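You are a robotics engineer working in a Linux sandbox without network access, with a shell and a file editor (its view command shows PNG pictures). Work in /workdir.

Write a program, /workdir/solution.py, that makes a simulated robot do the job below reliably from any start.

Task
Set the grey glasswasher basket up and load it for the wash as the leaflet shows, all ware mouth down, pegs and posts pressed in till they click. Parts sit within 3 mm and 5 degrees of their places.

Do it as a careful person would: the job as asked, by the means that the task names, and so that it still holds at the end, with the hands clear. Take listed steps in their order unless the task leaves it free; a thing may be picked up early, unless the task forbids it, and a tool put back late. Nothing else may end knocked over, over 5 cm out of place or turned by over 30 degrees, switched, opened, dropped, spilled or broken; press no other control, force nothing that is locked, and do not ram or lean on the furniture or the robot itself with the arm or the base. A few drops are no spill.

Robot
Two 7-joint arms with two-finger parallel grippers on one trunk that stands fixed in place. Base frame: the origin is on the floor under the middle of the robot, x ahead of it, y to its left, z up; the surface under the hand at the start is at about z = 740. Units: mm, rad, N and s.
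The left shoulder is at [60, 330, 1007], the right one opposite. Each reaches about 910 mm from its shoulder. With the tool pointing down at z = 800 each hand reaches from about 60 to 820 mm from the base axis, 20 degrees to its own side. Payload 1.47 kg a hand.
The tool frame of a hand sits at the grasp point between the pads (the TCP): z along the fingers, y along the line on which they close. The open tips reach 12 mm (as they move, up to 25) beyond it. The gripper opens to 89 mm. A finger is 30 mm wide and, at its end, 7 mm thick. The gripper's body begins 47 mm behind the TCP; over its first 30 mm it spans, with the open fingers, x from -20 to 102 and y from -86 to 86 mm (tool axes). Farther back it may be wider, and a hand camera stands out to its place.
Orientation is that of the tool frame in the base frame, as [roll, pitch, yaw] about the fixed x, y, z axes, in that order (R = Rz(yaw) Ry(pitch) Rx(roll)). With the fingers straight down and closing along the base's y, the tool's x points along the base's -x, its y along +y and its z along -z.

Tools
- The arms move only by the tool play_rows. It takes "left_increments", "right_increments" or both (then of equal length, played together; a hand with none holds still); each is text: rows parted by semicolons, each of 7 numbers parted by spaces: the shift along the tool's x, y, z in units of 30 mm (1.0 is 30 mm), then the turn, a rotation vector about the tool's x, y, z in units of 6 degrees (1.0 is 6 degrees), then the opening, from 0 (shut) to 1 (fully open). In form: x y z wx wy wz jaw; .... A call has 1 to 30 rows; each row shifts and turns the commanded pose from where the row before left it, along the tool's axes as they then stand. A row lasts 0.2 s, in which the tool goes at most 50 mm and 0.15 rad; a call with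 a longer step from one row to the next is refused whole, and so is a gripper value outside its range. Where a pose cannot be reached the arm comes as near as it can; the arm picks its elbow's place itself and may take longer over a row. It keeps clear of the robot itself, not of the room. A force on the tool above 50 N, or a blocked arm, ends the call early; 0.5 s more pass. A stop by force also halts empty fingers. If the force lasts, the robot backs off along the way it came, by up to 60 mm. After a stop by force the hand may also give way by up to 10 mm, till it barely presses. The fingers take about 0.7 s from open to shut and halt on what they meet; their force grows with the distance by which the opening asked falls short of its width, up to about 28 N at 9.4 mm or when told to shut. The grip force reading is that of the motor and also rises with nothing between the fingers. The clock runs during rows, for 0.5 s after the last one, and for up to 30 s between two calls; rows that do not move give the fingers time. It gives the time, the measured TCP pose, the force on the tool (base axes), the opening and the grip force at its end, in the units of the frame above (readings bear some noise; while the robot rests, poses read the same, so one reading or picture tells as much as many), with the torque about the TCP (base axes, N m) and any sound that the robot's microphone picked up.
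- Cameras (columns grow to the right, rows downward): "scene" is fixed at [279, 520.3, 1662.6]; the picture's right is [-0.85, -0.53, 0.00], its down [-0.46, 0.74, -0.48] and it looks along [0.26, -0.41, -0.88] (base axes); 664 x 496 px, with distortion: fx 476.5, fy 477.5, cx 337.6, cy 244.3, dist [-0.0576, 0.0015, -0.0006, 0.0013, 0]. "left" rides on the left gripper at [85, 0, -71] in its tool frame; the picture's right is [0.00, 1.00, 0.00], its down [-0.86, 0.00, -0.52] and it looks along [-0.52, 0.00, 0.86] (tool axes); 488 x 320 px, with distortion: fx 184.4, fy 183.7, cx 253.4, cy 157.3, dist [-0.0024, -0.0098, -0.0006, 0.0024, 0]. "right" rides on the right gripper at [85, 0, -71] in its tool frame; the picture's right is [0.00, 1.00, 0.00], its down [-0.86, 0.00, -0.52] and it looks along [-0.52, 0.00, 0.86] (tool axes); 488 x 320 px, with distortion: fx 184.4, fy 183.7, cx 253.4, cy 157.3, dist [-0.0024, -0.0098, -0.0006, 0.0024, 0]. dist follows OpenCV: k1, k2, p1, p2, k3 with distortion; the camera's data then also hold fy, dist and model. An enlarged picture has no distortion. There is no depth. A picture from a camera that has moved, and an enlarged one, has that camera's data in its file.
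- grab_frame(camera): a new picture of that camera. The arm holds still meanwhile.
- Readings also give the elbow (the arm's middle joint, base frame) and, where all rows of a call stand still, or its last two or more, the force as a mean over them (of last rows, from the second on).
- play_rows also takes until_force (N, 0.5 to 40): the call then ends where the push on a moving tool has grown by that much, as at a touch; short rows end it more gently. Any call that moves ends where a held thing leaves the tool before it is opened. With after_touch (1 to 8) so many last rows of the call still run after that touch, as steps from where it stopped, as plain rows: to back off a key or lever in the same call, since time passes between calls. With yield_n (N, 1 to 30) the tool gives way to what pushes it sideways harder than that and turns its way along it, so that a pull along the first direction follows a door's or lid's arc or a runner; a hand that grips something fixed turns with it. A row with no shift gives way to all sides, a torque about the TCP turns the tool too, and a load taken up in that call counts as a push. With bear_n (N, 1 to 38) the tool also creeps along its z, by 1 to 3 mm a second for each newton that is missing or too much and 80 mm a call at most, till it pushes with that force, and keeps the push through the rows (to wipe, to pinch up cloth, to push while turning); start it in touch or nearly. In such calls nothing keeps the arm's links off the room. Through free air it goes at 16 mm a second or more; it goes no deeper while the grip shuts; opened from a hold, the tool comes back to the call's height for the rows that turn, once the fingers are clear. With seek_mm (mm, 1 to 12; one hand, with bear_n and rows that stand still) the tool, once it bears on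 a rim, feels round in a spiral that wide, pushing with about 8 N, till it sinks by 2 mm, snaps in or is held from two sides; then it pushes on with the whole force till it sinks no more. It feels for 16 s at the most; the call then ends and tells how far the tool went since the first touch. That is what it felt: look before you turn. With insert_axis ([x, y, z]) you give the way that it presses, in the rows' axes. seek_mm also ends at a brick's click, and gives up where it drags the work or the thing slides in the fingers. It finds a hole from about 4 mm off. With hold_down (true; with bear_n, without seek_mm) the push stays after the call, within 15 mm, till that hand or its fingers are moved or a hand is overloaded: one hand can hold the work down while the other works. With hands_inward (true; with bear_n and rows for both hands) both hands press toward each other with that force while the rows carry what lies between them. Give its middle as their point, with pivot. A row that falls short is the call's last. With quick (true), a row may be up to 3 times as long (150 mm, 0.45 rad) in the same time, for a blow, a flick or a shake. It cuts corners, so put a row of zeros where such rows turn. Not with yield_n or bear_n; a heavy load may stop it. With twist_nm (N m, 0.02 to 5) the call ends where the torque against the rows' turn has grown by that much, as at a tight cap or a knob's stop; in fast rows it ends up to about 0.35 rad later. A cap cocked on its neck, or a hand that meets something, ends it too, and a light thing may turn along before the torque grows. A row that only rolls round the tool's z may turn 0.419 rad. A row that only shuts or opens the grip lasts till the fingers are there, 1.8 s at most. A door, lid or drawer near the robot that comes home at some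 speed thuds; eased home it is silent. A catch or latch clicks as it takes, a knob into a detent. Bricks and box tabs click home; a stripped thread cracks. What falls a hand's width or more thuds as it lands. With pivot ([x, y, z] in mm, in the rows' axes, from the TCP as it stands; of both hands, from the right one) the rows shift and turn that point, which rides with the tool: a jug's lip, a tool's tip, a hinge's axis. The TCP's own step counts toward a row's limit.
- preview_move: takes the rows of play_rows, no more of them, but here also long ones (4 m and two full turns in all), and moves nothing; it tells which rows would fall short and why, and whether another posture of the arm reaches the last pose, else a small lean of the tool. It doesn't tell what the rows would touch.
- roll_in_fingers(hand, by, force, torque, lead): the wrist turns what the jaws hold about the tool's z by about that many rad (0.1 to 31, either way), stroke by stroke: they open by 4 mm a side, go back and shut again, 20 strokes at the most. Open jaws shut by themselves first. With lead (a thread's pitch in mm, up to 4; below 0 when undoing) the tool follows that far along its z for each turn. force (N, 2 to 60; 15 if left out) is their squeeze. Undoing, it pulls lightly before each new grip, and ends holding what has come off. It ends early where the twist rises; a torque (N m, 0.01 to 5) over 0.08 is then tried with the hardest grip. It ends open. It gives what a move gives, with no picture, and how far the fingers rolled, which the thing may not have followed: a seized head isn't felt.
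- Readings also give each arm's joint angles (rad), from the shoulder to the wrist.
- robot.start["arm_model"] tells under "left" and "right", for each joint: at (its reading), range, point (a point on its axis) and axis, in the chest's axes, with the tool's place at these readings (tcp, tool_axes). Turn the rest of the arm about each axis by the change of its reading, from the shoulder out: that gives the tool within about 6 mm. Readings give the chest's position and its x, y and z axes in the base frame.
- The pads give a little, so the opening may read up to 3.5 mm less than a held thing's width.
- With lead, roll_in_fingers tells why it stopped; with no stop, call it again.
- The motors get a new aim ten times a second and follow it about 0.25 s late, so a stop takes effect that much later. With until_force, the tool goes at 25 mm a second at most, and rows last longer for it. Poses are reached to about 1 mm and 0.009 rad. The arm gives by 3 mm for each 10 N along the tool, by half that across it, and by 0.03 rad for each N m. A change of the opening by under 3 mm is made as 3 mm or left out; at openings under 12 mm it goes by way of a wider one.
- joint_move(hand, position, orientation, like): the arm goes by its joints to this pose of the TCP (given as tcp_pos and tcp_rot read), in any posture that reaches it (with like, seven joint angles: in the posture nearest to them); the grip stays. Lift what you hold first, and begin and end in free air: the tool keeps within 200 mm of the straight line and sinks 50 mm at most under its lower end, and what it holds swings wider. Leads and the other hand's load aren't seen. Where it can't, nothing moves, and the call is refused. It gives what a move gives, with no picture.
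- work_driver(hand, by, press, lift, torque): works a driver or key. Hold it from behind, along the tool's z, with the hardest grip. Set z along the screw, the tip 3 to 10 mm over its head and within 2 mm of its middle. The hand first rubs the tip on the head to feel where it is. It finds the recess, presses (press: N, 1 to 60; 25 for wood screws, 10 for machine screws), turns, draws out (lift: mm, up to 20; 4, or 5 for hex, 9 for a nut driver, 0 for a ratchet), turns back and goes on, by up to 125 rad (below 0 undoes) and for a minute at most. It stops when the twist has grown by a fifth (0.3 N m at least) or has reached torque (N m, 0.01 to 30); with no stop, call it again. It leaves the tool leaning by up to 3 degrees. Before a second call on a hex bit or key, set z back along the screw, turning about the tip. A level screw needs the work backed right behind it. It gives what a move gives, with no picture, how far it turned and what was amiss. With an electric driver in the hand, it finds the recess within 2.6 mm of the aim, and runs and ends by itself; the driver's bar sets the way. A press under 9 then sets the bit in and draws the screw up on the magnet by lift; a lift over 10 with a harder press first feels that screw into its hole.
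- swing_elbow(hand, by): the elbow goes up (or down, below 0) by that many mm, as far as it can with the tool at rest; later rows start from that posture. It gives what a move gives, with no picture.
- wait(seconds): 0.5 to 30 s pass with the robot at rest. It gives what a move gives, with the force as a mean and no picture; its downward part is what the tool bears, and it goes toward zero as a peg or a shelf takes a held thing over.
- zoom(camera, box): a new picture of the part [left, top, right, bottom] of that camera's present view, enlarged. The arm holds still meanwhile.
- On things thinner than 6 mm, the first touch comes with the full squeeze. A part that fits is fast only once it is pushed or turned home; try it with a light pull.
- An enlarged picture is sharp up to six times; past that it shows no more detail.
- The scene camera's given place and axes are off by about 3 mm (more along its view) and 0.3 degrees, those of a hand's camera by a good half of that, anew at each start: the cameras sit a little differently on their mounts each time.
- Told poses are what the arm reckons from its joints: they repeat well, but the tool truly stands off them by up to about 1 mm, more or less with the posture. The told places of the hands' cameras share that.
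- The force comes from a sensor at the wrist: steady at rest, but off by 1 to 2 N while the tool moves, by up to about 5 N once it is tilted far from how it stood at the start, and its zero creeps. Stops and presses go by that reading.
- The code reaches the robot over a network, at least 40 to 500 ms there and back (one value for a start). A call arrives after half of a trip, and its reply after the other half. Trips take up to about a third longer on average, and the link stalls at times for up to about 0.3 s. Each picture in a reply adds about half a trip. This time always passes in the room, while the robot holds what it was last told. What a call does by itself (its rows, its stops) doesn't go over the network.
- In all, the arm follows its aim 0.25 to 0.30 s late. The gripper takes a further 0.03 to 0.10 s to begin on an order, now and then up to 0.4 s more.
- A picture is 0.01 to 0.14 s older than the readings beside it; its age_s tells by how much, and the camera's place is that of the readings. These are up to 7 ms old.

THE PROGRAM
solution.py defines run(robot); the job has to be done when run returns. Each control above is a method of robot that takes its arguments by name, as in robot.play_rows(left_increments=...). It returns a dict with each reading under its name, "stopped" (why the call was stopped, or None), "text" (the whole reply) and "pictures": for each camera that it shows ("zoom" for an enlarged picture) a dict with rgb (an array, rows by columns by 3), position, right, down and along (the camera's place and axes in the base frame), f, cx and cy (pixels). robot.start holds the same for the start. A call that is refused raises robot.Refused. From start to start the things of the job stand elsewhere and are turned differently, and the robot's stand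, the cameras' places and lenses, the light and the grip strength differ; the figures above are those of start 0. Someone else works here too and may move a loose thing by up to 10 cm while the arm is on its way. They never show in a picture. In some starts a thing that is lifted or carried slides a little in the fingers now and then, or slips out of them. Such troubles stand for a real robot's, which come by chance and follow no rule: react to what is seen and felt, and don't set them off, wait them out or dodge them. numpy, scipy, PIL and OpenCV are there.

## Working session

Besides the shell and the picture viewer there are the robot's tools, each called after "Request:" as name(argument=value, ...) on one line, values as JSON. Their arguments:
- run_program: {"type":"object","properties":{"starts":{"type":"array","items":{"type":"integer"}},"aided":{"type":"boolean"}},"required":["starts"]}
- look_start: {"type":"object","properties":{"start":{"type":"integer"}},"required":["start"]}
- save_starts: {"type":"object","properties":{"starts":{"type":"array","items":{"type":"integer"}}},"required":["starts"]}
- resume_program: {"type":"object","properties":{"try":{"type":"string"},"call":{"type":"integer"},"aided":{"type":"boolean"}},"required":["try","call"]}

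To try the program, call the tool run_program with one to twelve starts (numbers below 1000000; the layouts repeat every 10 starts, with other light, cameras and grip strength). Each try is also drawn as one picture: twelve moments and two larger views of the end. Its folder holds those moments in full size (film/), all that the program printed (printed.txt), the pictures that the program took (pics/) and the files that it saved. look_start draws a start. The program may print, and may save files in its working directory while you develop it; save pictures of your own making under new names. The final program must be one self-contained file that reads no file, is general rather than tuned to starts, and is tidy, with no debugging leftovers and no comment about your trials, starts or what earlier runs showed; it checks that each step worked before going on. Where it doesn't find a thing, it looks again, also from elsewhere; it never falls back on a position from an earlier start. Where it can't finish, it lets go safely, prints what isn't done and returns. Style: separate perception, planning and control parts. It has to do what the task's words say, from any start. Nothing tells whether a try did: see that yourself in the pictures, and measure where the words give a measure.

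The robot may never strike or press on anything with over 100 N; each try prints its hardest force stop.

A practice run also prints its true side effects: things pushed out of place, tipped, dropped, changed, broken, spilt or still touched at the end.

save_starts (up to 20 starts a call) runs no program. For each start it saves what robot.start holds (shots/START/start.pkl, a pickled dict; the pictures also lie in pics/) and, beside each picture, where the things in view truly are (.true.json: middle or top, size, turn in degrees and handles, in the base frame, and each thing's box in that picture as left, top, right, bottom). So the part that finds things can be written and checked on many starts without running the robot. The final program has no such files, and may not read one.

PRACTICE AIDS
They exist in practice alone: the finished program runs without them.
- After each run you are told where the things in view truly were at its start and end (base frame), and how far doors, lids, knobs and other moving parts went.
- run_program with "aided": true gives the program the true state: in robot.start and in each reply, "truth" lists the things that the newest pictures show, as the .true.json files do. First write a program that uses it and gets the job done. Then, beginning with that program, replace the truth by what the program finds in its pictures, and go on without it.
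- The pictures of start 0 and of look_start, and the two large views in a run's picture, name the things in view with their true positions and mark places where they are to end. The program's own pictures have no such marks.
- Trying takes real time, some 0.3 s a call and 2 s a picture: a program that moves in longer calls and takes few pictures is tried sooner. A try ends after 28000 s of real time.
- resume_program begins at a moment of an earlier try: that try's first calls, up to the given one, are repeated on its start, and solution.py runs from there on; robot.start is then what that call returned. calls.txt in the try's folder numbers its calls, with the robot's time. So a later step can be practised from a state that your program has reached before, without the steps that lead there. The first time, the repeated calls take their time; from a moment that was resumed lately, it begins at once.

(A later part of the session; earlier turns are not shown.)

```bash
cd /workdir && cat src/60_control.py src/65_skills.py src/70_job.py
```

```text
# =============================================================================
# Control: the arms
# =============================================================================

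class Trouble(Exception):
    """A step did not work out; the job looks again and retries."""


def told_pose(readings, side):
    return make_pose(readings[f"{side}_tcp_pos"], Rotation.from_euler("xyz", readings[f"{side}_tcp_rot"]).as_matrix())


class Arm:
    """One arm with its gripper and camera."""

    def __init__(self, rig, side):
        self.rig, self.side = rig, side
        self.chain = Chain(rig.robot.start, side)
        self.rest = make_pose((520, np.sign(self.chain.shoulder[1]) * 470, 980), pointing_down(0))
        self.aim = self.pose            # the commanded pose, which rows add to
        self.jaw = FULL_OPENING         # the commanded opening
        self.held = None                # what it holds, posed in the tool frame
        self.gains = white_balance([rig.robot.start["pictures"][side]])
        self.mount_errors = []

    def reading(self, name):
        return np.array(self.rig.readings[f"{self.side}_{name}"], float)

    @property
    def pose(self):
        return told_pose(self.rig.readings, self.side)

    @property
    def opening(self):
        return float(self.reading("gripper_width"))

    @property
    def mount_error(self):
        return np.median(self.mount_errors, 0) if self.mount_errors else np.zeros(3)

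    @property
    def load(self):
        """The held thing where it is now."""
        return self.held.at(self.pose)

    @property
    def grasp(self):
        return Grasp(inverse(self.held.pose), self.opening + 1.5, 0.0)

    @property
    def hand_solids(self):
        return [solid.at(self.pose) for solid in finger_solids(self.opening) + body_solids(self.opening)]

    @property
    def solids(self):
        """Hand, camera and forearm, as the other arm meets them."""
        wrist, elbow = backed(self.pose, Chain.WRIST_BACK + 20)[:3, 3], self.reading("elbow")
        forearm = Solid.rod(0, 0, (0, np.linalg.norm(elbow - wrist)), 65).at(make_pose(wrist, axes_along(elbow - wrist)))
        return self.hand_solids + [CAMERA_SOLID.at(self.pose), forearm]

    def play(self, poses, **options):
        """Run through the poses, one to a row; tells whether the way was gone to its end."""
        for first in range(0, len(poses), 30):
            rows = []
            for pose in poses[first:first + 30]:
                step = inverse(self.aim) @ pose
                numbers = [*step[:3, 3] / 30, *rotvec_of(step[:3, :3]) / (6 * DEG), self.jaw / FULL_OPENING]
                rows.append(" ".join(f"{number:.5f}" for number in numbers))
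                self.aim = pose
            if self.rig.call("play_rows", **{f"{self.side}_increments": ";".join(rows)}, **options)["stopped"]:
                self.aim = self.pose
                return False
        return True

    def follow(self, poses):
        """Go through poses in free air."""
        finished = self.play(poses)
        distance, angle = pose_gap(self.pose, poses[-1])
        if distance > 2 or angle > 0.02:
            self.aim = self.pose
        if not finished or distance > 8 or angle > 0.06:
            raise Trouble(f"the {self.side} hand did not get there")

    def move(self, goal, step=15.0):
        self.follow(blend(self.aim, goal, 0.08, step, eased=True))

    def settle(self, goal):
        """Go to a pose, and take up what the arm stops short by."""
        self.move(goal)
        for _ in range(2):
            pose = self.pose
            distance, angle = pose_gap(pose, goal)
            if distance < 0.6 and angle < 0.006:
                return
            self.play([make_pose(self.aim[:3, 3] + 0.7 * (goal - pose)[:3, 3],
                                 turn(0.7 * rotvec_of(goal[:3, :3] @ pose[:3, :3].T)) @ self.aim[:3, :3])])

    def feel(self, way, force, step=2.0):
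        """Creep along a way till the push has grown by so much; tells how far the tool got."""
        start, origin = self.aim, self.pose[:3, 3]
        finished = self.play(blend(start, shifted(start, way), 1, step), until_force=force)
        gone = float((self.pose[:3, 3] - origin) @ unit(way))
        if not finished:
            self.aim = shifted(start, (self.pose - start)[:3, 3] @ unit(way) * unit(way))
        return gone

    def set_jaw(self, opening):
        opening = float(np.clip(opening, 0, FULL_OPENING))
        if abs(opening - self.jaw) > 0.5:
            self.jaw = opening
            self.play([self.aim])

    def change_posture(self, goal):
        """Go by the joints to a pose in free air, into the elbow-up posture."""
        self.rig.call("joint_move", hand=self.side, position=goal[:3, 3].tolist(), like=self.chain.posture(goal).tolist(),
                      orientation=Rotation.from_matrix(goal[:3, :3]).as_euler("xyz").tolist())
        self.aim = self.pose

    def look(self, points=None, margin=10.0):
        """A view from the hand's camera: enlarged on the points, or else whole."""
        if points is None:
            picture = self.rig.call("grab_frame", camera=self.side)["pictures"][self.side]
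        else:
            picture = self.rig.call("zoom", camera=self.side, box=self.frame_on(points, margin))["pictures"]["zoom"]
        return View(picture, self.gains, self.mount_error, self.hand_solids + self.rig.other(self).solids)

    def frame_on(self, points, margin):
        """The box in the hand camera's picture that holds the points."""
        start = self.rig.robot.start
        view = View(start["pictures"][self.side], mount_error=self.mount_error)
        points = carry(told_pose(start, self.side) @ inverse(self.pose), np.atleast_2d(points))
        pixels, pad = view.project(points), (margin / view.pixel_size(points))[:, None]
        low, high = np.clip((pixels - pad).min(0), 0, view.size), np.clip((pixels + pad).max(0), 0, view.size)
        size = view.size * np.clip(((high - low) / view.size).max(), 1 / 6, 0.98)
        corner = np.clip((low + high - size) / 2, 0, view.size - size)
        return [round(float(value), 1) for value in (*corner, *(corner + size))]

    def calibrate(self):
        """Measure the camera's place once more against the open fingers."""
        if len(self.mount_errors) < 5 and self.opening > FULL_OPENING - 0.5:
            error = measure_mount(self.look(carry(self.pose, lattice((-16, 16), (-55, 55), (-10, 12))), 4), self.pose)
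            if error is not None:
                self.mount_errors.append(self.mount_error + error)


class Rig:
    """The robot: its two arms and its newest readings."""

    def __init__(self, robot):
        self.robot = robot
        self.readings = dict(robot.start)
        self.clicks = 0
        self.left, self.right = Arm(self, "left"), Arm(self, "right")
        self.arms = (self.right, self.left)

    def call(self, control, **arguments):
        try:
            reply = getattr(self.robot, control)(**arguments)
        except self.robot.Refused as refusal:
            for arm in self.arms:
                arm.aim = arm.pose
            raise Trouble(f"{control} was refused: {refusal}") from refusal
        self.readings.update(reply)
        self.clicks += "click" in reply["text"]
        return reply

    def other(self, arm):
        return self.right if arm is self.left else self.left


# =============================================================================
# Control: looking and moving about the table
# =============================================================================

def from_direction(wanted, weight=2.0):
    """The cost of a line of sight that should be this one."""
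    return lambda direction: weight * angle_between(direction, wanted) ** 2


def across(view, target, angle=45 * DEG):
    """The cost of a line of sight that should cross the given view's, and come from above."""
    return lambda direction: (4 * (angle_between(direction, target - view.eye) - angle) ** 2
                              + 0.7 * angle_between(direction, -Z) ** 2)


class Scout:
    """Moves the arms about the table and keeps the scene up to date."""

    def __init__(self, rig, scene):
        self.rig, self.scene = rig, scene

    def travel(self, arm, goal):
        other = self.rig.other(arm)
        solids = self.scene.solids() + other.solids + (other.load.solids if other.held else [])
        floor = self.scene.table if self.scene.basket else TABLE_GUESS
        arm.follow(plan_route(arm.chain, arm.reading("joint angles"), arm.aim, goal, arm.opening, arm.held,
                              solids, floor + SAFE_HEIGHT))

    def park(self, arm):
        if pose_gap(arm.pose, arm.rest)[0] > 5:
            self.travel(arm, arm.rest)
        if np.abs(arm.reading("joint angles")[[0, 2, 4]]).max() > 1.0 and not arm.held:
            arm.change_posture(arm.rest)

    def go_to_view(self, arm, points, distance, direction_cost, without=None):
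        other = self.rig.other(arm)
        screens = [solid for solid in self.scene.solids(without)[1:] + other.solids
                   if solid.distance(points).min() < distance]
        pose = plan_view(arm.chain, arm.pose, arm.opening, self.scene.solids() + other.solids, points, distance,
                         direction_cost, screens)
        if pose is not None:
            self.travel(arm, pose)
        return pose is not None

    def nearer_arm(self, point):
        return min(self.rig.arms, key=lambda arm: np.linalg.norm(arm.chain.shoulder - point))

    def close_views(self, arm, points, margin, distance=210.0, without=None):
        """Two enlarged views of the points, from different sides."""
        self.park(self.rig.other(arm))
        views = []
        for _ in range(2):
            cost = across(views[0], points.mean(0)) if views else from_direction((0.3, 0, -1))
            if self.go_to_view(arm, points, distance, cost, without):
                views.append(arm.look(points, margin))
        if not views:
            raise Trouble("no view could be had")
        return views

    def sweep(self, spots, arm=None, slant=(0, 0, -1)):
        """Whole pictures from high over the given spots of the table."""
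        views = []
        for spot in spots:
            user = arm or self.nearer_arm(spot)
            self.park(self.rig.other(user))
            user.set_jaw(FULL_OPENING)
            if self.go_to_view(user, spot[None], 340, from_direction(slant, 4)):
                user.calibrate()
                views.append(user.look())
        return views

    def spots(self, *offsets):
        return [self.scene.basket.pose[:3, 3] + (x, y, -BASKET_HEIGHT) for x, y in offsets]

    def find_basket(self):
        """Find the basket with no guess but the table's height."""
        self.scene.basket = None
        for spot in ((580, 50), (560, 250), (560, -150), (700, 50)):
            views = self.sweep([np.array([*spot, TABLE_GUESS])], self.rig.left)
            if not views:
                continue
            basket = match_marks(BASKET, views, np.add(spot[0], (-170, 170)), np.add(spot[1], (-250, 250)),
                                 TABLE_GUESS + BASKET_HEIGHT + np.arange(-24, 25, 8), np.arange(-30, 31, 2) * DEG)
            self.scene.basket = fit(basket, views, LEVEL, reaches=(5, 4, 3, 2, 1.5))
            if self.scene.basket.score > 0.5 and self.measure_basket():
                return
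        raise Trouble("the basket is not to be seen")

    def measure_basket(self):
        scene = self.scene
        views = self.close_views(self.rig.left, carry(scene.basket.pose, BASKET.marks[0][::20]), 15, 290)
        basket = fit(scene.basket, views, LEVEL, reaches=(5, 4, 3, 2, 1.2, 0.8),
                     blockers=[solid for thing in scene.placed + scene.loose for solid in thing.solids])
        if basket.score > 0.6:
            scene.basket = basket
        return basket.score > 0.6

    def survey(self, kind, attempt):
        """Look over the table for the loose things of this sort; each attempt looks from elsewhere."""
        scene = self.scene
        shift = np.array([(0, 0), (-45, 60), (45, -60)][attempt % 3])
        if kind in WARE:
            views = self.sweep(self.spots(*np.add([(-110, 200), (-110, 360), (60, 360), (60, 200)], shift)))
            scene.loose = [thing for thing in scene.loose if thing.kind not in WARE]
            scene.loose += without_overlaps([
                thing for ware in WARE
                for thing in find_round(ware, views, *scene.span((-240, 220), (130, 520)),
                                        [scene.table + TRAY_HEIGHT + ware.height / 2], Z[None], RESTING, 7)])
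            return
        offsets = [(-130, 40), (-130, -180), (-130, -400), (130, -400), (170, -180), (170, 40)]
        views = self.sweep(self.spots(*np.add(offsets, shift)))
        if kind.profile is None:
            self.note_dividers(views)
        else:
            self.note_small_parts(views)

    def note_dividers(self, views):
        scene = self.scene
        found = [thing for kind in (LONG_DIVIDER, CROSS_DIVIDER)
                 for thing in find_dividers(kind, views, *scene.span((-200, 320), (-560, -125)),
                                            scene.table + HOLDER_HEIGHT + DIVIDER_HEIGHT)]
        scene.loose = [thing for thing in scene.loose if thing.kind.profile is not None] + found
        if not scene.fixtures:
            scene.fixtures = find_leaflet(views, *scene.span((130, 400), (-450, 350)), scene.table)
            scene.fixtures += find_clutter(views, *scene.span((-240, 300), (-680, -460)), scene.table)
        if scene.holder is None and found:
            scene.holder = holder_under(found, views)

    def note_small_parts(self, views):
        scene = self.scene
        scene.loose = [thing for thing in scene.loose if not thing.kind.stem]
        if scene.holder:
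            scene.holder = fit(scene.holder, views, RESTING, reaches=(3, 2, 1.5))
        for kind in PEGS + [POST]:
            missing = sum(place.kind is kind and not place.thing for place in scene.places)
            if missing:
                scene.loose += self.small_parts(kind, views, *scene.span((-250, 340), (-560, 220)), 3 + 3 * missing)

    def small_parts(self, kind, views, xs, ys, tries):
        scene = self.scene
        heights = scene.table + np.r_[kind.radius + np.array([0, 7, 15]), [50] * (kind is POST)]
        inside = Solid.box((-114, 114), (-120, 120), (-BASKET_HEIGHT, 60)).at(scene.basket.pose)
        others = [thing for thing in scene.loose if not thing.kind.stem] + scene.placed + [scene.basket]
        blockers = [solid for thing in others for solid in thing.solids]
        blockers += scene.holder.solids[1:] if scene.holder else []
        return find_round(kind, views, xs, ys, heights, LYING_OR_STANDING, LOOSE, tries, blockers,
                          [inside] + blockers + scene.fixtures[:1])

    def inspect(self, thing):
        """Look closely at a thing; returns it as it is now with the views, or None if it is not there."""
        scene, kind = self.scene, thing.kind
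        points = np.vstack([solid.skin(25) for solid in thing.solids])
        views = self.close_views(self.nearer_arm(thing.middle), points, 35 if kind.stem else 15,
                                 200 if kind.stem else 250, thing)
        scene.loose.remove(thing)
        if kind.stem:
            near = [other for other in scene.loose if other.kind.stem and np.linalg.norm(other.middle - thing.middle) < 45]
            if scene.holder and clearance(thing.middle, scene.holder.solids[1:]) < 45:
                scene.holder = fit(scene.holder, views, (1.5, 1.5, 0.1, 1e-4, 1e-4, 0.005), reaches=(3, 2, 1.2, 0.8),
                                   blockers=[solid for other in near + [thing] for solid in other.solids])
            xs, ys = (np.add(middle, (-55, 55)) for middle in thing.middle[:2])
            found = [part for other in PEGS + [POST] for part in self.small_parts(other, views, xs, ys, 3)
                     if part.score > SURE]
            scene.loose = [other for other in scene.loose if other not in near and not
                           (other.kind.stem and any(np.linalg.norm(other.middle - part.middle) < 15 for part in found))]
        else:
            freedom = RESTING if kind in WARE else (20, 20, 2, 0.03, 0.01, 0.2)
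            found = [fit(thing, views, freedom, thing.pose[:3, :3], (7, 5, 3, 2, 1.2, 0.8), scene.solids()[1:])]
            found = [part for part in found if part.score > SURE]
        scene.loose += found
        return min((part for part in found if part.kind is kind), default=None,
                   key=lambda part: np.linalg.norm(part.middle - thing.middle)), views

    def locate(self, kind):
        """A loose thing of this kind, seen from close by, and the views that show it."""
        for attempt in range(4):
            for _ in range(6):
                hints = [thing for thing in self.scene.loose if thing.kind is kind]
                if not hints:
                    break
                thing, views = self.inspect(max(hints, key=lambda thing: thing.score))
                if thing:
                    return thing, views
            if attempt < 3:
                self.survey(kind, attempt)
        raise Trouble(f"no {kind.name} is to be found")


# =============================================================================
# Control: handling things
# =============================================================================

class Handler:
    """Picks things up, passes them between the hands and seats them."""

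    def __init__(self, rig, scene, scout):
        self.rig, self.scene, self.scout = rig, scene, scout

    def grip(self, arm, thing, grasp):
        arm.set_jaw(0)
        if not grasp.width - 5 < arm.opening < grasp.width + 2.5 or arm.opening < 0.4:
            arm.set_jaw(grasp.opening)
            raise Trouble(f"the {thing.kind.name} is not between the fingers")
        held = thing.at(inverse(arm.pose))
        arm.held = Thing(thing.kind, held.pose)

    def reach_in(self, arm, tool):
        """Bring the open hand to a grasp, feeling its way over the last stretch."""
        arm.settle(backed(tool, 30))
        if arm.feel(30 * tool[:3, 2], 4) < 27:
            arm.move(backed(tool, APPROACH))
            raise Trouble("the fingers met something on their way in")

    def pick(self, place):
        thing, views = self.scout.locate(place.kind)
        plans = [(*plan_pick(arm.chain, self.rig.other(arm).chain, self.scene, thing, place), arm)
                 for arm in self.rig.arms]
        _, grasp, arm = min(plans, key=lambda plan: plan[0])
        if grasp is None:
            thing.score /= 2
            raise Trouble(f"the {thing.kind.name} lies where it can't be taken")
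        self.scout.park(self.rig.other(arm))
        arm.set_jaw(grasp.opening)
        self.scout.travel(arm, backed(thing.pose @ grasp.tool, APPROACH))
        view = arm.look(np.vstack([solid.corners() for solid in thing.solids]), 8)
        blockers = self.scene.solids(thing)[1:]
        seen = fit(thing, views + [view], (2, 2, 2, 0.03, 0.03, 0.03), reaches=(2.5, 1.5, 1), blockers=blockers)
        if support(seen, [view], blockers) < 0.45:
            raise Trouble(f"the {thing.kind.name} is no longer where it was")
        self.reach_in(arm, seen.pose @ grasp.tool)
        self.grip(arm, seen, grasp)
        self.scene.loose.remove(thing)
        arm.feel(Z * 24, 20, 4)

    def check_load(self, arm, views):
        """Measure how the thing sits in the fingers."""
        load = find_in_hand(arm.load, arm.pose, views, self.scene.solids()[1:])
        if load is None:
            raise Trouble(f"the {arm.held.kind.name} can't be made out in the hand")
        arm.held = load.at(inverse(arm.pose))

    def hand_over(self, giver, place, pose, grasp):
        taker = self.rig.other(giver)
        self.scout.park(taker)
        self.scout.travel(giver, pose @ giver.grasp.tool)
        taker.set_jaw(grasp.opening)
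        self.scout.travel(taker, backed(pose @ grasp.tool, APPROACH))
        points = np.vstack([solid.corners() for solid in giver.load.solids])
        self.check_load(giver, [arm.look(points, 12) for arm in (giver, taker)])
        load = giver.load
        tool = nearest_twin(load, pose) @ grasp.tool
        if least_gap(carry(tool, finger_points(round(grasp.width))), giver.hand_solids, 3) < 0:
            taker.move(backed(taker.aim, 30))
            raise Trouble(f"the {place.kind.name} has shifted in the fingers")
        self.reach_in(taker, tool)
        self.grip(taker, load, grasp)
        giver.set_jaw(max(giver.opening, 2 * place.kind.radius) + 12)
        giver.held = None
        giver.move(backed(giver.aim, APPROACH))
        points = np.vstack([solid.corners() for solid in taker.load.solids])
        self.check_load(taker, [arm.look(points, 12) for arm in (giver, taker)])
        self.scout.park(giver)

    def lay_down(self, arm):
        """Put the held thing on a free spot."""
        tool = plan_lay_down(arm.chain, self.scene, arm.load, arm.grasp)
        if tool is None:
            raise Trouble("there is no free spot")
        self.scout.park(self.rig.other(arm))
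        self.scout.travel(arm, shifted(tool, Z * 25))
        arm.feel(-Z * 32, 3)
        self.scene.loose.append(Thing(arm.held.kind, arm.load.pose, 1.0))
        self.let_go(arm)

    def let_go(self, arm):
        arm.set_jaw(arm.opening + 10)
        arm.held = None
        arm.move(within_reach(arm.chain, shifted(arm.aim, Z * APPROACH)))

    def line_up(self, arm, place, watcher):
        """Measure the held thing against the basket, and bring it over its seat; returns the height left."""
        scene, height = self.scene, place.entry + 8
        for _ in range(4):
            seat = scene.seat(place)
            points = np.vstack([solid.corners() for solid in arm.load.solids] + [seat[:3, 3] + Z * place.entry / 2])
            views = [looker.look(points, 22) for looker in (arm, watcher) if looker]
            blockers = [solid for thing in scene.placed + [arm.load] for solid in thing.solids]
            if not [view for view in views if register(view, scene.basket, blockers)]:
                raise Trouble("the basket is not where it was")
            self.check_load(arm, views)
            goal = shifted(nearest_twin(Thing(place.kind, seat), arm.load.pose), Z * height)
            error = np.abs(carry(goal @ inverse(arm.load.pose), points) - points)[:-1, :2].max()
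            if error < 0.8:
                break
            arm.settle(goal @ arm.grasp.tool)
        return arm.load.pose[2, 3] - scene.seat(place)[2, 3]

    def seat(self, arm, place, tool):
        scene, watcher = self.scene, self.rig.other(arm)
        self.scout.park(watcher)
        self.scout.travel(arm, shifted(tool, Z * (place.entry + 20)))
        points = np.vstack([solid.skin(25) for solid in arm.load.solids])
        if not self.scout.go_to_view(watcher, points, 200 if place.kind.stem else 280, side_view(arm.load, arm.pose)):
            watcher = None
        height = self.line_up(arm, place, watcher)
        left = height - arm.feel(-Z * (height + 3), 5)
        if left > place.entry - 4:
            arm.move(shifted(arm.aim, Z * 12))
            raise Trouble(f"the {place.name} did not go in")
        if place.kind.stem:
            left -= arm.feel(-Z * (left + 14), 36, 1)
        elif left > 1:
            left -= arm.feel(-Z * (left + 6), 15, 1)
        place.thing = arm.load.at(inverse(scene.basket.pose))
        self.let_go(arm)
        points = np.vstack([solid.corners() for solid in place.thing.at(scene.basket.pose).solids])
        views = [looker.look(points, 22) for looker in (arm, watcher) if looker]
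        self.judge(place, views)

    def judge(self, place, views):
        scene = self.scene
        thing = place.thing.at(scene.basket.pose)
        for view in views:
            register(view, scene.basket, [solid for other in scene.placed for solid in other.solids])
        seen = fit(thing, views, (5, 5, 5, 0.1, 0.1, 0.1), blockers=scene.solids(place)[1:])
        place.thing = seen.at(inverse(scene.basket.pose))


# =============================================================================
# The job
# =============================================================================

class Job:
    def __init__(self, robot):
        self.rig, self.scene = Rig(robot), Scene()
        self.scout = Scout(self.rig, self.scene)
        self.handler = Handler(self.rig, self.scene, self.scout)

    def advance(self, place):
        """Take the next step that brings a thing to this place."""
        arm = next((arm for arm in self.rig.arms if arm.held), None)
        if arm is None:
            return self.handler.pick(place)
        _, tool = plan_place(arm.chain, self.scene, place, arm.grasp)
        if tool is not None:
            return self.handler.seat(arm, place, tool)
        plan = plan_handover(arm.chain, self.rig.other(arm).chain, self.scene, place, arm.grasp)
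        if plan is not None:
            return self.handler.hand_over(arm, place, *plan)
        return self.handler.lay_down(arm)

    def fill(self, place):
        for _ in range(10):
            try:
                self.advance(place)
            except Trouble as trouble:
                print(f"{place.name}: {trouble}")
                self.recover()
            if place.thing:
                return True
        return False

    def recover(self):
        for arm in self.rig.arms:
            if arm.held and arm.opening < 0.4:
                arm.held = None

    def run(self):
        for arm in self.rig.arms:
            arm.change_posture(arm.rest)
        self.scout.find_basket()
        self.work()

    def work(self):
        for place in self.scene.places:
            if not place.thing and not self.fill(place):
                break
        for arm in self.rig.arms:
            self.scout.park(arm)


def run(robot):
    Job(robot).run()
```

```bash
cd /workdir && cat dev/build.sh dev/lim.py dev/dbg.py dev/show.sh dev/off.py; ls runs; ls runs/013_start5; df -h . | tail -1; du -sh runs
```

```text
#!/bin/bash
cd /workdir; cat src/*.py "$@" > solution.py; python -m pyflakes solution.py 2>/dev/null; python -c "import solution"
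_lp=leaflet_places
def leaflet_places(): return _lp()[:8]

# ---- debug wrappers (development only) ----
import time as _t, pickle as _pk, os as _os, traceback as _tb
np.set_printoptions(precision=2,suppress=True,linewidth=200)
_S={'t':0,'n':0,'pic':0,'depth':0,'calls':0}
def _log(*a): print('[%5.0f #%d]'%(_S['t'],_S['calls']),' '*_S['depth'],*a,flush=True)
def _d(t):
    if t is None: return 'None'
    if isinstance(t,Thing): return '<%s %s ax%s yaw%.1f s%.2f>'%(t.kind.name,t.pose[:3,3].round(1),t.axis.round(3),np.degrees(yaw_of(t.pose)),t.score)
    if isinstance(t,Grasp): return '<G p%s z%s w%.1f/%.1f c%.2f>'%(t.tool[:3,3].round(1),t.tool[:3,2].round(2),t.width,t.opening,t.cost)
    if isinstance(t,np.ndarray) and t.shape==(4,4): return '<T %s z%s x%s>'%(t[:3,3].round(1),t[:3,2].round(2),t[:3,0].round(2))
    if isinstance(t,View): return 'v%d'%t.n
    if isinstance(t,(list,tuple)): return '['+' '.join(_d(x) for x in t[:12])+']'
    if isinstance(t,Arm): return t.side
    if isinstance(t,Place): return t.name
    if isinstance(t,Kind): return t.name
    if isinstance(t,(float,np.floating)): return '%.2f'%t
    if isinstance(t,(bool,int,np.bool_)): return str(t)
    if isinstance(t,np.ndarray) and t.size<8: return str(t)
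    return '.'
_call=Rig.call
def _c(self,control,**k):
    r=_call(self,control,**k); _S['calls']+=1; _S['t']=self.readings['time']
    odd=[l for l in r['text'].split('\n') if not l.startswith(('left_','right_','time','chest')) and 'joints allow' not in l and l.strip()]
    if odd and control not in('zoom','grab_frame'): _log('  ~',control,' | '.join(odd)[:230])
    return r
Rig.call=_c
_look=Arm.look
def _l(self,*a,**k):
    v=_look(self,*a,**k); _S['pic']+=1; v.n=_S['pic']; _os.makedirs('v',exist_ok=True)
    d=dict(v.__dict__); d['rgb']=np.clip(v.rgb,0,255).astype(np.uint8); d['blockers']=[(s.pose,s.half,s.round) for s in v.blockers]; d['tool']=self.pose; d['opening']=self.opening
    _pk.dump(d,open('v/%d.pkl'%v.n,'wb')); return v
Arm.look=_l
def _plain(x):
    if isinstance(x,Thing): return ('T',x.kind.name,x.pose,x.score)
    if isinstance(x,View): return ('V',x.n,x.eye)
    if isinstance(x,Solid): return ('S',x.pose,x.half,x.round)
    if isinstance(x,Kind): return ('K',x.name)
    if isinstance(x,Grasp): return ('G',x.tool,x.width,x.cost,x.play)
    if isinstance(x,Chain): return ('C','left' if x.shoulder[1]>0 else 'right')
    if isinstance(x,Place): return ('P',x.name)
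    if isinstance(x,Scene): return ('Sc',_plain(x.basket),_plain(x.holder),_plain(x.fixtures),_plain(x.loose),[_plain(p.thing) for p in x.places])
    if isinstance(x,(list,tuple)): return [_plain(y) for y in x]
    if isinstance(x,(np.ndarray,float,int,np.floating,bool,np.bool_)) or x is None: return x
    return None
_REC=[]
def _wrap(owner,name,pre=False,post=True,inner=False,extra=None):
    f=owner[name] if isinstance(owner,dict) else getattr(owner,name)
    def g(*a,**k):
        if inner and _S.get('in'): return f(*a,**k)
        args=a if isinstance(owner,dict) or owner is Arm else a[1:]
        if pre: _log('>',name,*[_d(x) for x in args]); _S['depth']+=1
        t0=_t.time(); pa=_plain(a) if inner else None
        if inner: _S['in']=True
        try: r=f(*a,**k)
        finally:
            if pre: _S['depth']-=1
            if inner: _S['in']=False
        tag=''
        if inner: _REC.append((name,pa,{q:_plain(w) for q,w in k.items()},_plain(r))); tag='r%d'%(len(_REC)-1)
        if post: _log(name,tag,*([] if pre else [x for x in map(_d,args) if x!='.' and '. .' not in x and not x.startswith('<') and len(x)<40 and not x[1:2].isdigit()]),'->',_d(r),extra(*a) if extra else '','(%.0fs)'%(_t.time()-t0) if _t.time()-t0>1.5 else '')
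        return r
    if isinstance(owner,dict): owner[name]=g
    else: setattr(owner,name,g)
for _n in 'fit find_round find_dividers find_in_hand measure_mount register holder_under support plan_pick plan_place plan_handover plan_lay_down'.split(): _wrap(globals(),_n,inner=True)
for _n in 'find_leaflet find_clutter'.split(): _wrap(globals(),_n,inner=True)
for _n in 'survey inspect'.split(): _wrap(Scout,_n,pre=True,post=False)
for _n in 'pick hand_over lay_down seat'.split(): _wrap(Handler,_n,pre=True,post=False)
_wrap(Handler,'grip',extra=lambda s,arm,*a:'w=%.1f F=%s'%(arm.opening,arm.reading('force')))
_wrap(Handler,'judge',extra=lambda s,place,*a:'%s ERR %s'%(_d(place.thing),(place.thing.pose-place.pose)[:3,3]))
_wrap(Arm,'feel',extra=lambda arm,way,force,*a:'of %.1f f%s F=%s q=%s'%(np.linalg.norm(way),force,arm.reading('force'),arm.reading('joint angles')))
_wrap(Arm,'change_posture')
_KINDS={k.name:k for k in [BASKET,HOLDER,LONG_DIVIDER,CROSS_DIVIDER,POST]+PEGS+WARE}
def _un(x):
    if isinstance(x,list): return [_un(y) for y in x]
    if isinstance(x,tuple):
        if x[0]=='T': return Thing(_KINDS[x[1]],x[2],x[3])
        if x[0]=='S': return Solid(*x[1:])
    return x
_STATES={}
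_adv=Job.advance
def _a(self,place):
    _STATES[_S['calls']]=(_plain(self.scene),[(a.aim,a.jaw,_plain(a.held),a.gains,list(a.mount_errors)) for a in self.rig.arms],dict((k,v) for k,v in self.rig.readings.items() if k not in('pictures','truth')))
    _pk.dump(_STATES,open('states.pkl','wb'))
    return _adv(self,place)
Job.advance=_a
def _resume(robot,run_name,call):
    root='/workdir/runs/%s/'%run_name; now=robot.start
    robot.start=_pk.load(open(root+'start.pkl','rb')); _pk.dump(robot.start,open('start.pkl','wb'))
    job=Job(robot); sc,arms,readings=_pk.load(open(root+'states.pkl','rb'))[call]
    job.rig.readings.update(readings); job.rig.readings.update(now); _S['calls']=call
    s=job.scene; s.basket,s.holder,s.fixtures,s.loose=map(_un,sc[1:5])
    for p,t in zip(s.places,sc[5]): p.thing=_un(t)
    for a,(aim,jaw,held,gains,me) in zip(job.rig.arms,arms): a.aim,a.jaw,a.held,a.gains,a.mount_errors=aim,jaw,_un(held),gains,me
    job.rig.call('wait',seconds=0.5); job.work()
_run=run
def run(robot):
    t0=_t.time()
    _pk.dump(robot.start,open('start.pkl','wb'))
    try: _resume(robot,*RESUME) if 'RESUME' in globals() else _run(robot)
    except Exception: _tb.print_exc(file=__import__('sys').stdout)
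    _pk.dump((_REC,{k:v for k,v in robot.start.items() if k!='pictures'}),open('rec.pkl','wb')); print('real %.0f s'%(_t.time()-t0))
#!/bin/bash
# show.sh run from-pattern lines
cut -c1-${W:-200} /workdir/runs/$1/printed.txt | grep -v "register\|support\|measure_mount\|-> \[\]" | sed 's/stopped in row \([0-9]*\) (\([a-z]*\) hand): the force on the tool changed by as much as was asked.*/touch row \1/; s/  */ /g' | awk -v p="$2" 'f||$0~p{f=1;print}' | head -${3:-60}
import sys,glob,json,time,pickle
src=''.join(open(f).read() for f in sorted(glob.glob('/workdir/src/*.py')))
open('/workdir/tmp/sol_all.py','w').write(src)
sys.path.insert(0,'/workdir/tmp')
from sol_all import *
import sol_all
np.set_printoptions(precision=2,suppress=True,linewidth=160)
def loadpic(f):
    d=json.load(open(f[:-4]+'.json')); d={k:(np.array(v,float) if isinstance(v,list) else v) for k,v in d.items()}
    d['rgb']=cv2.imread(f)[:,:,::-1].copy(); return d
def toolpose(pic):
    r,d,a=[np.array(pic[k]) for k in('right','down','along')]
    R=np.column_stack([-0.855*d-0.518*a,r,-0.518*d+0.855*a])
    return make_pose(pic['position']-R@np.array([85.5,0,-71.7]),R)
def mkview(f,gains=np.ones(3),err=np.zeros(3),w=88.9):
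    p=loadpic(f); T=toolpose(p)
    return View(p,gains,err,[s.at(T) for s in finger_solids(w)+body_solids(w)])
def overlay(view,things,s=1,gamma=1.0):
    im=(255*(np.clip(view.rgb[:,:,::-1],0,255)/255)**gamma).astype(np.uint8); im=cv2.resize(im,None,fx=s,fy=s,interpolation=cv2.INTER_CUBIC)
    for t in things:
        P,_=outline(view,t); P=P[view.sees(P)]
        for u,v in view.project(P):
            x,y=int(round((u+.5)*s-.5)),int(round((v+.5)*s-.5)); im[y:y+1,x:x+1]=(255,0,255) if t.kind.colour in('green','light') else (0,255,0)
    return im
def tile(ims,n,f='/workdir/tmp/a.png'):
    h=max(i.shape[0] for i in ims); w=max(i.shape[1] for i in ims)
    T=[np.pad(i,((0,h-i.shape[0]),(0,w-i.shape[1]),(0,0))) for i in ims]
    while len(T)%n: T.append(T[0]*0)
    cv2.imwrite(f,np.vstack([np.hstack(T[k:k+n]) for k in range(0,len(T),n)]))
def desc(t): return '%s %s ax %s yaw %.1f s=%.2f'%(t.kind.name,t.pose[:3,3].round(1),t.axis.round(2),np.degrees(yaw_of(t.pose)),t.score)
002_start0
003_start4
004_start4
005_start0
006_start0
006_start1
006_start2
006_start3
006_start4
006_start5
006_start6
006_start7
006_start8
006_start9
007_start8
008_start4
009_start10
009_start11
009_start12
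009_start15
009_start16
009_start17
009_start18
009_start19
009_start20
009_start21
009_start22
009_start25
010_start7
011_start7
012_start7
013_start3
013_start4
013_start5
013_start9
calls.txt
film
film.png
pics
printed.txt
rec.pkl
solution.py
start.pkl
states.pkl
v
/dev/vda        252G  2.1G   80G   3% /
676M	runs
```

```bash
cd /workdir && dev/show.sh 013_start5 "judge.*right cross" 70; grep -n "" runs/013_start5/calls.txt | wc -l; tail -30 runs/013_start5/calls.txt | cut -c1-200
```

```text
[ 269 #138] judge right cross divider [v51 v52] -> None <cross divider [ 1.3 -36.7 5. ] ax[-0.01 -0. 1. ] yaw0.0 s0.94> ERR [1.33 0.28 1.01] 
[ 269 #138] > pick red peg
[ 269 #138] > survey red peg 0
[ 304 #158] fit r77 [v54 v56 v57 v58 v59 v61] -> <holder [ 639.4 -172.2 746.7] ax[ 0. -0. 1.] yaw-4.6 s0.50> 
[ 304 #158] find_round r78 red peg [v54 v56 v57 v58 v59 v61] [-409.2 370.8] 6 -> [<red peg [572.8 -45.8 755.7] ax[-0.79 -0.61 -0.07] yaw-51.9 s0.92> <red peg [ 506.8 -351.3 758.4] ax[-0.01 -0.86
[ 304 #158] find_round r79 green peg [v54 v56 v57 v58 v59 v61] [-409.2 370.8] 6 -> [<green peg [648.4 338.9 744. ] ax[ 0.26 -0.02 0.96] yaw-2.1 s0.41>] (43s)
[ 304 #158] find_round r80 orange peg [v54 v56 v57 v58 v59 v61] [-409.2 370.8] 6 -> [<orange peg [ 503.8 -269.8 757.4] ax[-0.98 0.17 0.12] yaw72.0 s0.90> <orange peg [538.2 332.8 752.3] ax[-0.
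[ 304 #158] > inspect <red peg [572.8 -45.8 755.7] ax[-0.79 -0.61 -0.07] yaw-51.9 s0.92>
[ 344 #163] fit r81 [v62 v63] -> <holder [ 638.8 -172.8 746.7] ax[ 0. -0. 1.] yaw-4.4 s0.83> 
[ 344 #163] find_round r82 red peg [v62 v63] [-107.55 2.45] 3 -> [<red peg [571.5 -46.2 756.8] ax[-0.81 -0.59 0.03] yaw-53.1 s0.99>] (2s)
[ 344 #163] find_round r85 post [v62 v63] [-107.55 2.45] 3 -> [<post [540.3 -61.9 762.3] ax[-0.12 0.96 -0.26] yaw6.5 s0.94>] (5s)
[ 344 #163] plan_pick r86 red peg -> [1.82 <G p[ 6.4 17.7 -18. ] z[-0.34 -0.94 0. ] w7.7/20.7 c0.30>] (4s)
[ 344 #163] plan_pick r87 red peg -> [6.88 <G p[ 6.4 17.7 -18. ] z[-0.34 -0.94 0. ] w7.7/20.7 c0.30>] (7s)
[ 358 #166] fit r88 [v62 v63 v64] -> <red peg [571.6 -46.3 756.8] ax[-0.81 -0.59 0.04] yaw-52.9 s1.00> 
[ 366 #170] feel right [ -0.84 -0.8 -29.98] 4 -> 30.53 of 30.0 f4 F=[-0.2 -0.3 -0.1] q=[-0.14 0.95 0.89 1.54 -0.8 1.09 0.33] (5s)
[ 367 #171] grip right -> None w=8.0 F=[ 0. -0.4 0.1] (2s)
[ 369 #172] feel right [ 0. 0. 24.] 4 -> 24.70 of 24.0 f20 F=[ 0. -0.5 -0.1] q=[-0.16 0.93 0.93 1.54 -0.79 1.13 0.33] (4s)
[ 369 #172] plan_place r90 red peg -> [inf None] 
[ 369 #172] plan_handover r91 red peg -> [<T [ 520. -120. 889.8] z[0. 0.77 0.64] x[-0.94 -0.22 0.27]> <G p[ 0. -0. 30.1] z[-0. 0. -1.] w18.0/30.0 c0.00>] (4s)
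[ 369 #172] > hand_over right red peg <T [ 520. -120. 889.8] z[0. 0.77 0.64] x[-0.94 -0.22 0.27]> <G p[ 0. -0. 30.1] z[-0. 0. -1.] w18.0/30.0 c0.00>
[ 382 #177] find_in_hand r92 [v65 v66] -> <red peg [ 520.4 -119.2 890.6] ax[-0.02 0.78 0.63] yaw-165.9 s1.00> 
[ 388 #180] feel left [ 0.68 -23.33 -18.85] 4 -> 30.16 of 30.0 f4 F=[-1.7 -1.1 -3. ] q=[-0.04 0.47 0.72 1.97 1.03 0.49 0.22] (6s)
[ 390 #181] grip left -> None w=17.8 F=[-1.8 -1. -3. ] (2s)
[ 393 #185] find_in_hand r93 [v67 v68] -> <red peg [ 520.2 -120. 890.6] ax[-0.01 0.77 0.63] yaw-166.5 s0.96> 
[ 400 #187] change_posture right -> None (6s)
[ 400 #187] plan_place r94 red peg -> [0.00 <T [725.2 275.1 820.1] z[ 0.01 -0.02 -1. ] x[ 1. -0.1 0.01]>] 
[ 400 #187] > seat left red peg <T [725.2 275.1 820.1] z[ 0.01 -0.02 -1. ] x[ 1. -0.1 0.01]>
[ 410 #191] find_in_hand r97 [v69 v70] -> <red peg [726.2 274.4 821.1] ax[-0.02 0.02 1. ] yaw164.8 s0.99> 
[ 412 #195] find_in_hand r100 [v71 v72] -> <red peg [725.5 274.5 810. ] ax[0. 0. 1.] yaw164.6 s0.94> 
[ 415 #196] ~ play_rows touch row 10
[ 415 #196] feel left [ -0. -0. -23.16] 5 -> 13.00 of 23.2 f5 F=[ 0.3 -0.5 -1.7] q=[-0. 0.85 0.15 1.19 -0.14 1.12 0.06] (7s)
[ 420 #197] feel left [ -0. -0. -21.16] 1 -> 3.70 of 21.2 f36 F=[-8.7 0.7 21.6] q=[-0. 0.86 0.15 1.19 -0.14 1.1 0.06] (14s)
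[ 424 #201] fit r103 [v73 v74] -> <red peg [727.2 273.9 793.5] ax[-0.04 -0. 1. ] yaw165.1 s0.99> 
[ 424 #201] judge red peg [v73 v74] -> None <red peg [ 71.7 123.3 3.7] ax[-0.04 -0. 1. ] yaw165.2 s0.99> ERR [ 1.67 -0.34 3.66] 
[ 424 #201] > pick green peg
[ 424 #201] > inspect <green peg [648.4 338.9 744. ] ax[ 0.26 -0.02 0.96] yaw-2.1 s0.41>
[ 438 #206] find_round r106 orange peg [v75 v76] 3 -> [<orange peg [644.1 403.3 763.1] ax[ 0.72 -0.69 0.04] yaw45.7 s0.49>] (2s)
[ 438 #206] find_round r107 post [v75 v76] 3 -> [<post [594.7 279.1 746.8] ax[-0.21 -0.05 0.98] yaw-4.4 s0.51> <post [674.2 282.9 787.4] ax[ 0.99 -0.09 0.06] yaw-159.6 s0.46> <post [642.4 284.7 
[ 438 #206] > survey green peg 0
[ 476 #222] fit r108 [v77 v78 v79 v80 v81 v82] -> <holder [ 639.8 -172.4 746.7] ax[ 0. -0. 1.] yaw-4.4 s0.51> 
[ 476 #222] find_round r109 green peg [v77 v78 v79 v80 v81 v82] [-409.2 370.8] 6 -> [<green peg [ 456.4 -181. 747.3] ax[-0.09 1. -0.02] yaw5.1 s0.90> <green peg [635.7 328.3 783.5] ax[ 0.21 
[ 476 #222] find_round r110 orange peg [v77 v78 v79 v80 v81 v82] [-409.2 370.8] 6 -> [<orange peg [ 503.9 -269.4 760.9] ax[-0.99 0.13 -0.03] yaw74.5 s0.99> <orange peg [530.2 327. 768. ] ax[ 0
[ 476 #222] > inspect <green peg [ 456.4 -181. 747.3] ax[-0.09 1. -0.02] yaw5.1 s0.90>
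[ 518 #227] find_round r112 green peg [v83 v84] [-225.09 -115.09] 3 -> [<green peg [ 455.8 -181.3 749.1] ax[-0.07 1. -0. ] yaw3.8 s0.97>] (2s)
[ 518 #227] find_round r114 post [v83 v84] [-225.09 -115.09] 3 -> [<post [453.2 -68.3 743. ] ax[ 0.17 -0.97 0.2 ] yaw9.3 s0.57> <post [ 353.8 -147. 742.6] ax[ 0.93 -0.26 0.26] yaw61.9 s0.47>] 
[ 518 #227] plan_pick r115 green peg -> [2.00 <G p[ -0. -18.9 -18. ] z[0. 1. 0.] w7.7/20.7 c0.15>] (11s)
[ 518 #227] plan_pick r116 green peg -> [6.77 <G p[ -0. -19.1 -0.5] z[0. 1. 0.] w18.0/31.0 c0.15>] (6s)
[ 547 #230] fit r117 [v83 v84 v85] -> <green peg [ 455.7 -181.2 749. ] ax[-0.07 1. -0. ] yaw3.9 s0.96> 
[ 554 #233] feel right [ -1.42 -0.19 -29.97] 4 -> 30.54 of 30.0 f4 F=[-0.2 -0.5 0.1] q=[-0.43 0.32 0.72 2.39 -0.37 0.58 -1.05] (4s)
[ 555 #234] grip right -> None w=8.0 F=[-0.1 -0.5 0.1] (2s)
[ 557 #235] feel right [ 0. 0. 24.] 4 -> 24.10 of 24.0 f20 F=[-0.1 -0.4 0.1] q=[-0.47 0.25 0.78 2.38 -0.27 0.65 -1.13] (3s)
[ 557 #235] plan_place r119 green peg -> [inf None] 
[ 557 #235] plan_handover r120 green peg -> [<T [ 520. -120. 889.8] z[0. 0.77 0.64] x[ 1. -0. 0.]> <G p[-0. 0. 30.1] z[ 0. -0. -1.] w18.0/30.0 c0.00>] (3s)
[ 557 #235] > hand_over right green peg <T [ 520. -120. 889.8] z[0. 0.77 0.64] x[ 1. -0. 0.]> <G p[-0. 0. 30.1] z[ 0. -0. -1.] w18.0/30.0 c0.00>
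[ 569 #240] find_in_hand r121 [v86 v87] -> <green peg [ 519.4 -120.2 889.5] ax[0.02 0.75 0.66] yaw-0.9 s0.94> 
[ 575 #243] feel left [ -0.6 -22.48 -19.86] 4 -> 30.68 of 30.0 f4 F=[-1.4 -1.3 -3.3] q=[0.35 0.4 0.27 1.9 1.11 0.68 0.76] (3s)
[ 576 #244] grip left -> None w=17.8 F=[-0.5 -1.1 -3.6] 
[ 579 #248] find_in_hand r122 [v88 v89] -> <green peg [ 519.1 -120.3 889.7] ax[0. 0.74 0.68] yaw-0.1 s0.94> 
[ 584 #249] plan_place r123 green peg -> [0.02 <T [656.8 274.1 819.3] z[-0.02 0.02 -1. ] x[ 0.87 -0.5 -0.03]>] 
[ 584 #249] > seat left green peg <T [656.8 274.1 819.3] z[-0.02 0.02 -1. ] x[ 0.87 -0.5 -0.03]>
[ 594 #253] find_in_hand r126 [v90 v91] -> <green peg [654.1 274.5 821.6] ax[-0. 0.01 1. ] yaw-90.1 s0.89> 
[ 596 #257] find_in_hand r129 [v92 v93] -> <green peg [655.7 274.8 810. ] ax[-0. -0.01 1. ] yaw-90.1 s0.90> 
[ 599 #258] ~ play_rows touch row 9
[ 599 #258] feel left [ -0. -0. -23.14] 5 -> 11.40 of 23.1 f5 F=[ 0. -0.9 -0.9] q=[ 0.11 0.61 -0.01 1.59 -0.03 0.96 -0.4 ] (4s)
green peg: the green peg did not go in
[ 600 #259] plan_place r130 green peg -> [0.00 <T [659.3 274.6 820. ] z[-0.03 0.01 -1. ] x[ 1. 0. -0.03]>] 
[ 600 #259] > seat left green peg <T [659.3 274.6 820. ] z[-0.03 0.01 -1. ] x[ 1. 0. -0.03]>
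[ 614 #264] find_in_hand r133 [v94 v95] -> <green peg [656.7 273.8 822.2] ax[-0.01 0.01 1. ] yaw-60.3 s0.94> 
[ 617 #269] find_in_hand r136 [v96 v97] -> <green peg [655.7 274.3 809.4] ax[ 0.02 -0.01 1. ] yaw-60.3 s0.94> 
[ 620 #270] ~ play_rows touch row 9
337
308 701.0 s play_rows
309 707.1 s play_rows
310 709.5 s play_rows
311 715.5 s play_rows
312 715.6 s zoom
313 715.8 s zoom
314 717.0 s play_rows
315 717.9 s play_rows
316 718.0 s zoom
317 718.2 s zoom
318 719.4 s play_rows
319 720.3 s play_rows
320 720.4 s zoom
321 720.6 s zoom
322 723.2 s play_rows
323 724.1 s play_rows
324 729.3 s play_rows
325 730.1 s play_rows
326 736.3 s play_rows
327 736.4 s zoom
328 736.6 s zoom
329 737.8 s play_rows
330 738.7 s play_rows
331 739.5 s play_rows
332 739.7 s zoom
333 739.8 s zoom
334 742.5 s play_rows
335 743.4 s play_rows
336 748.6 s play_rows
337 752.1 s play_rows
```

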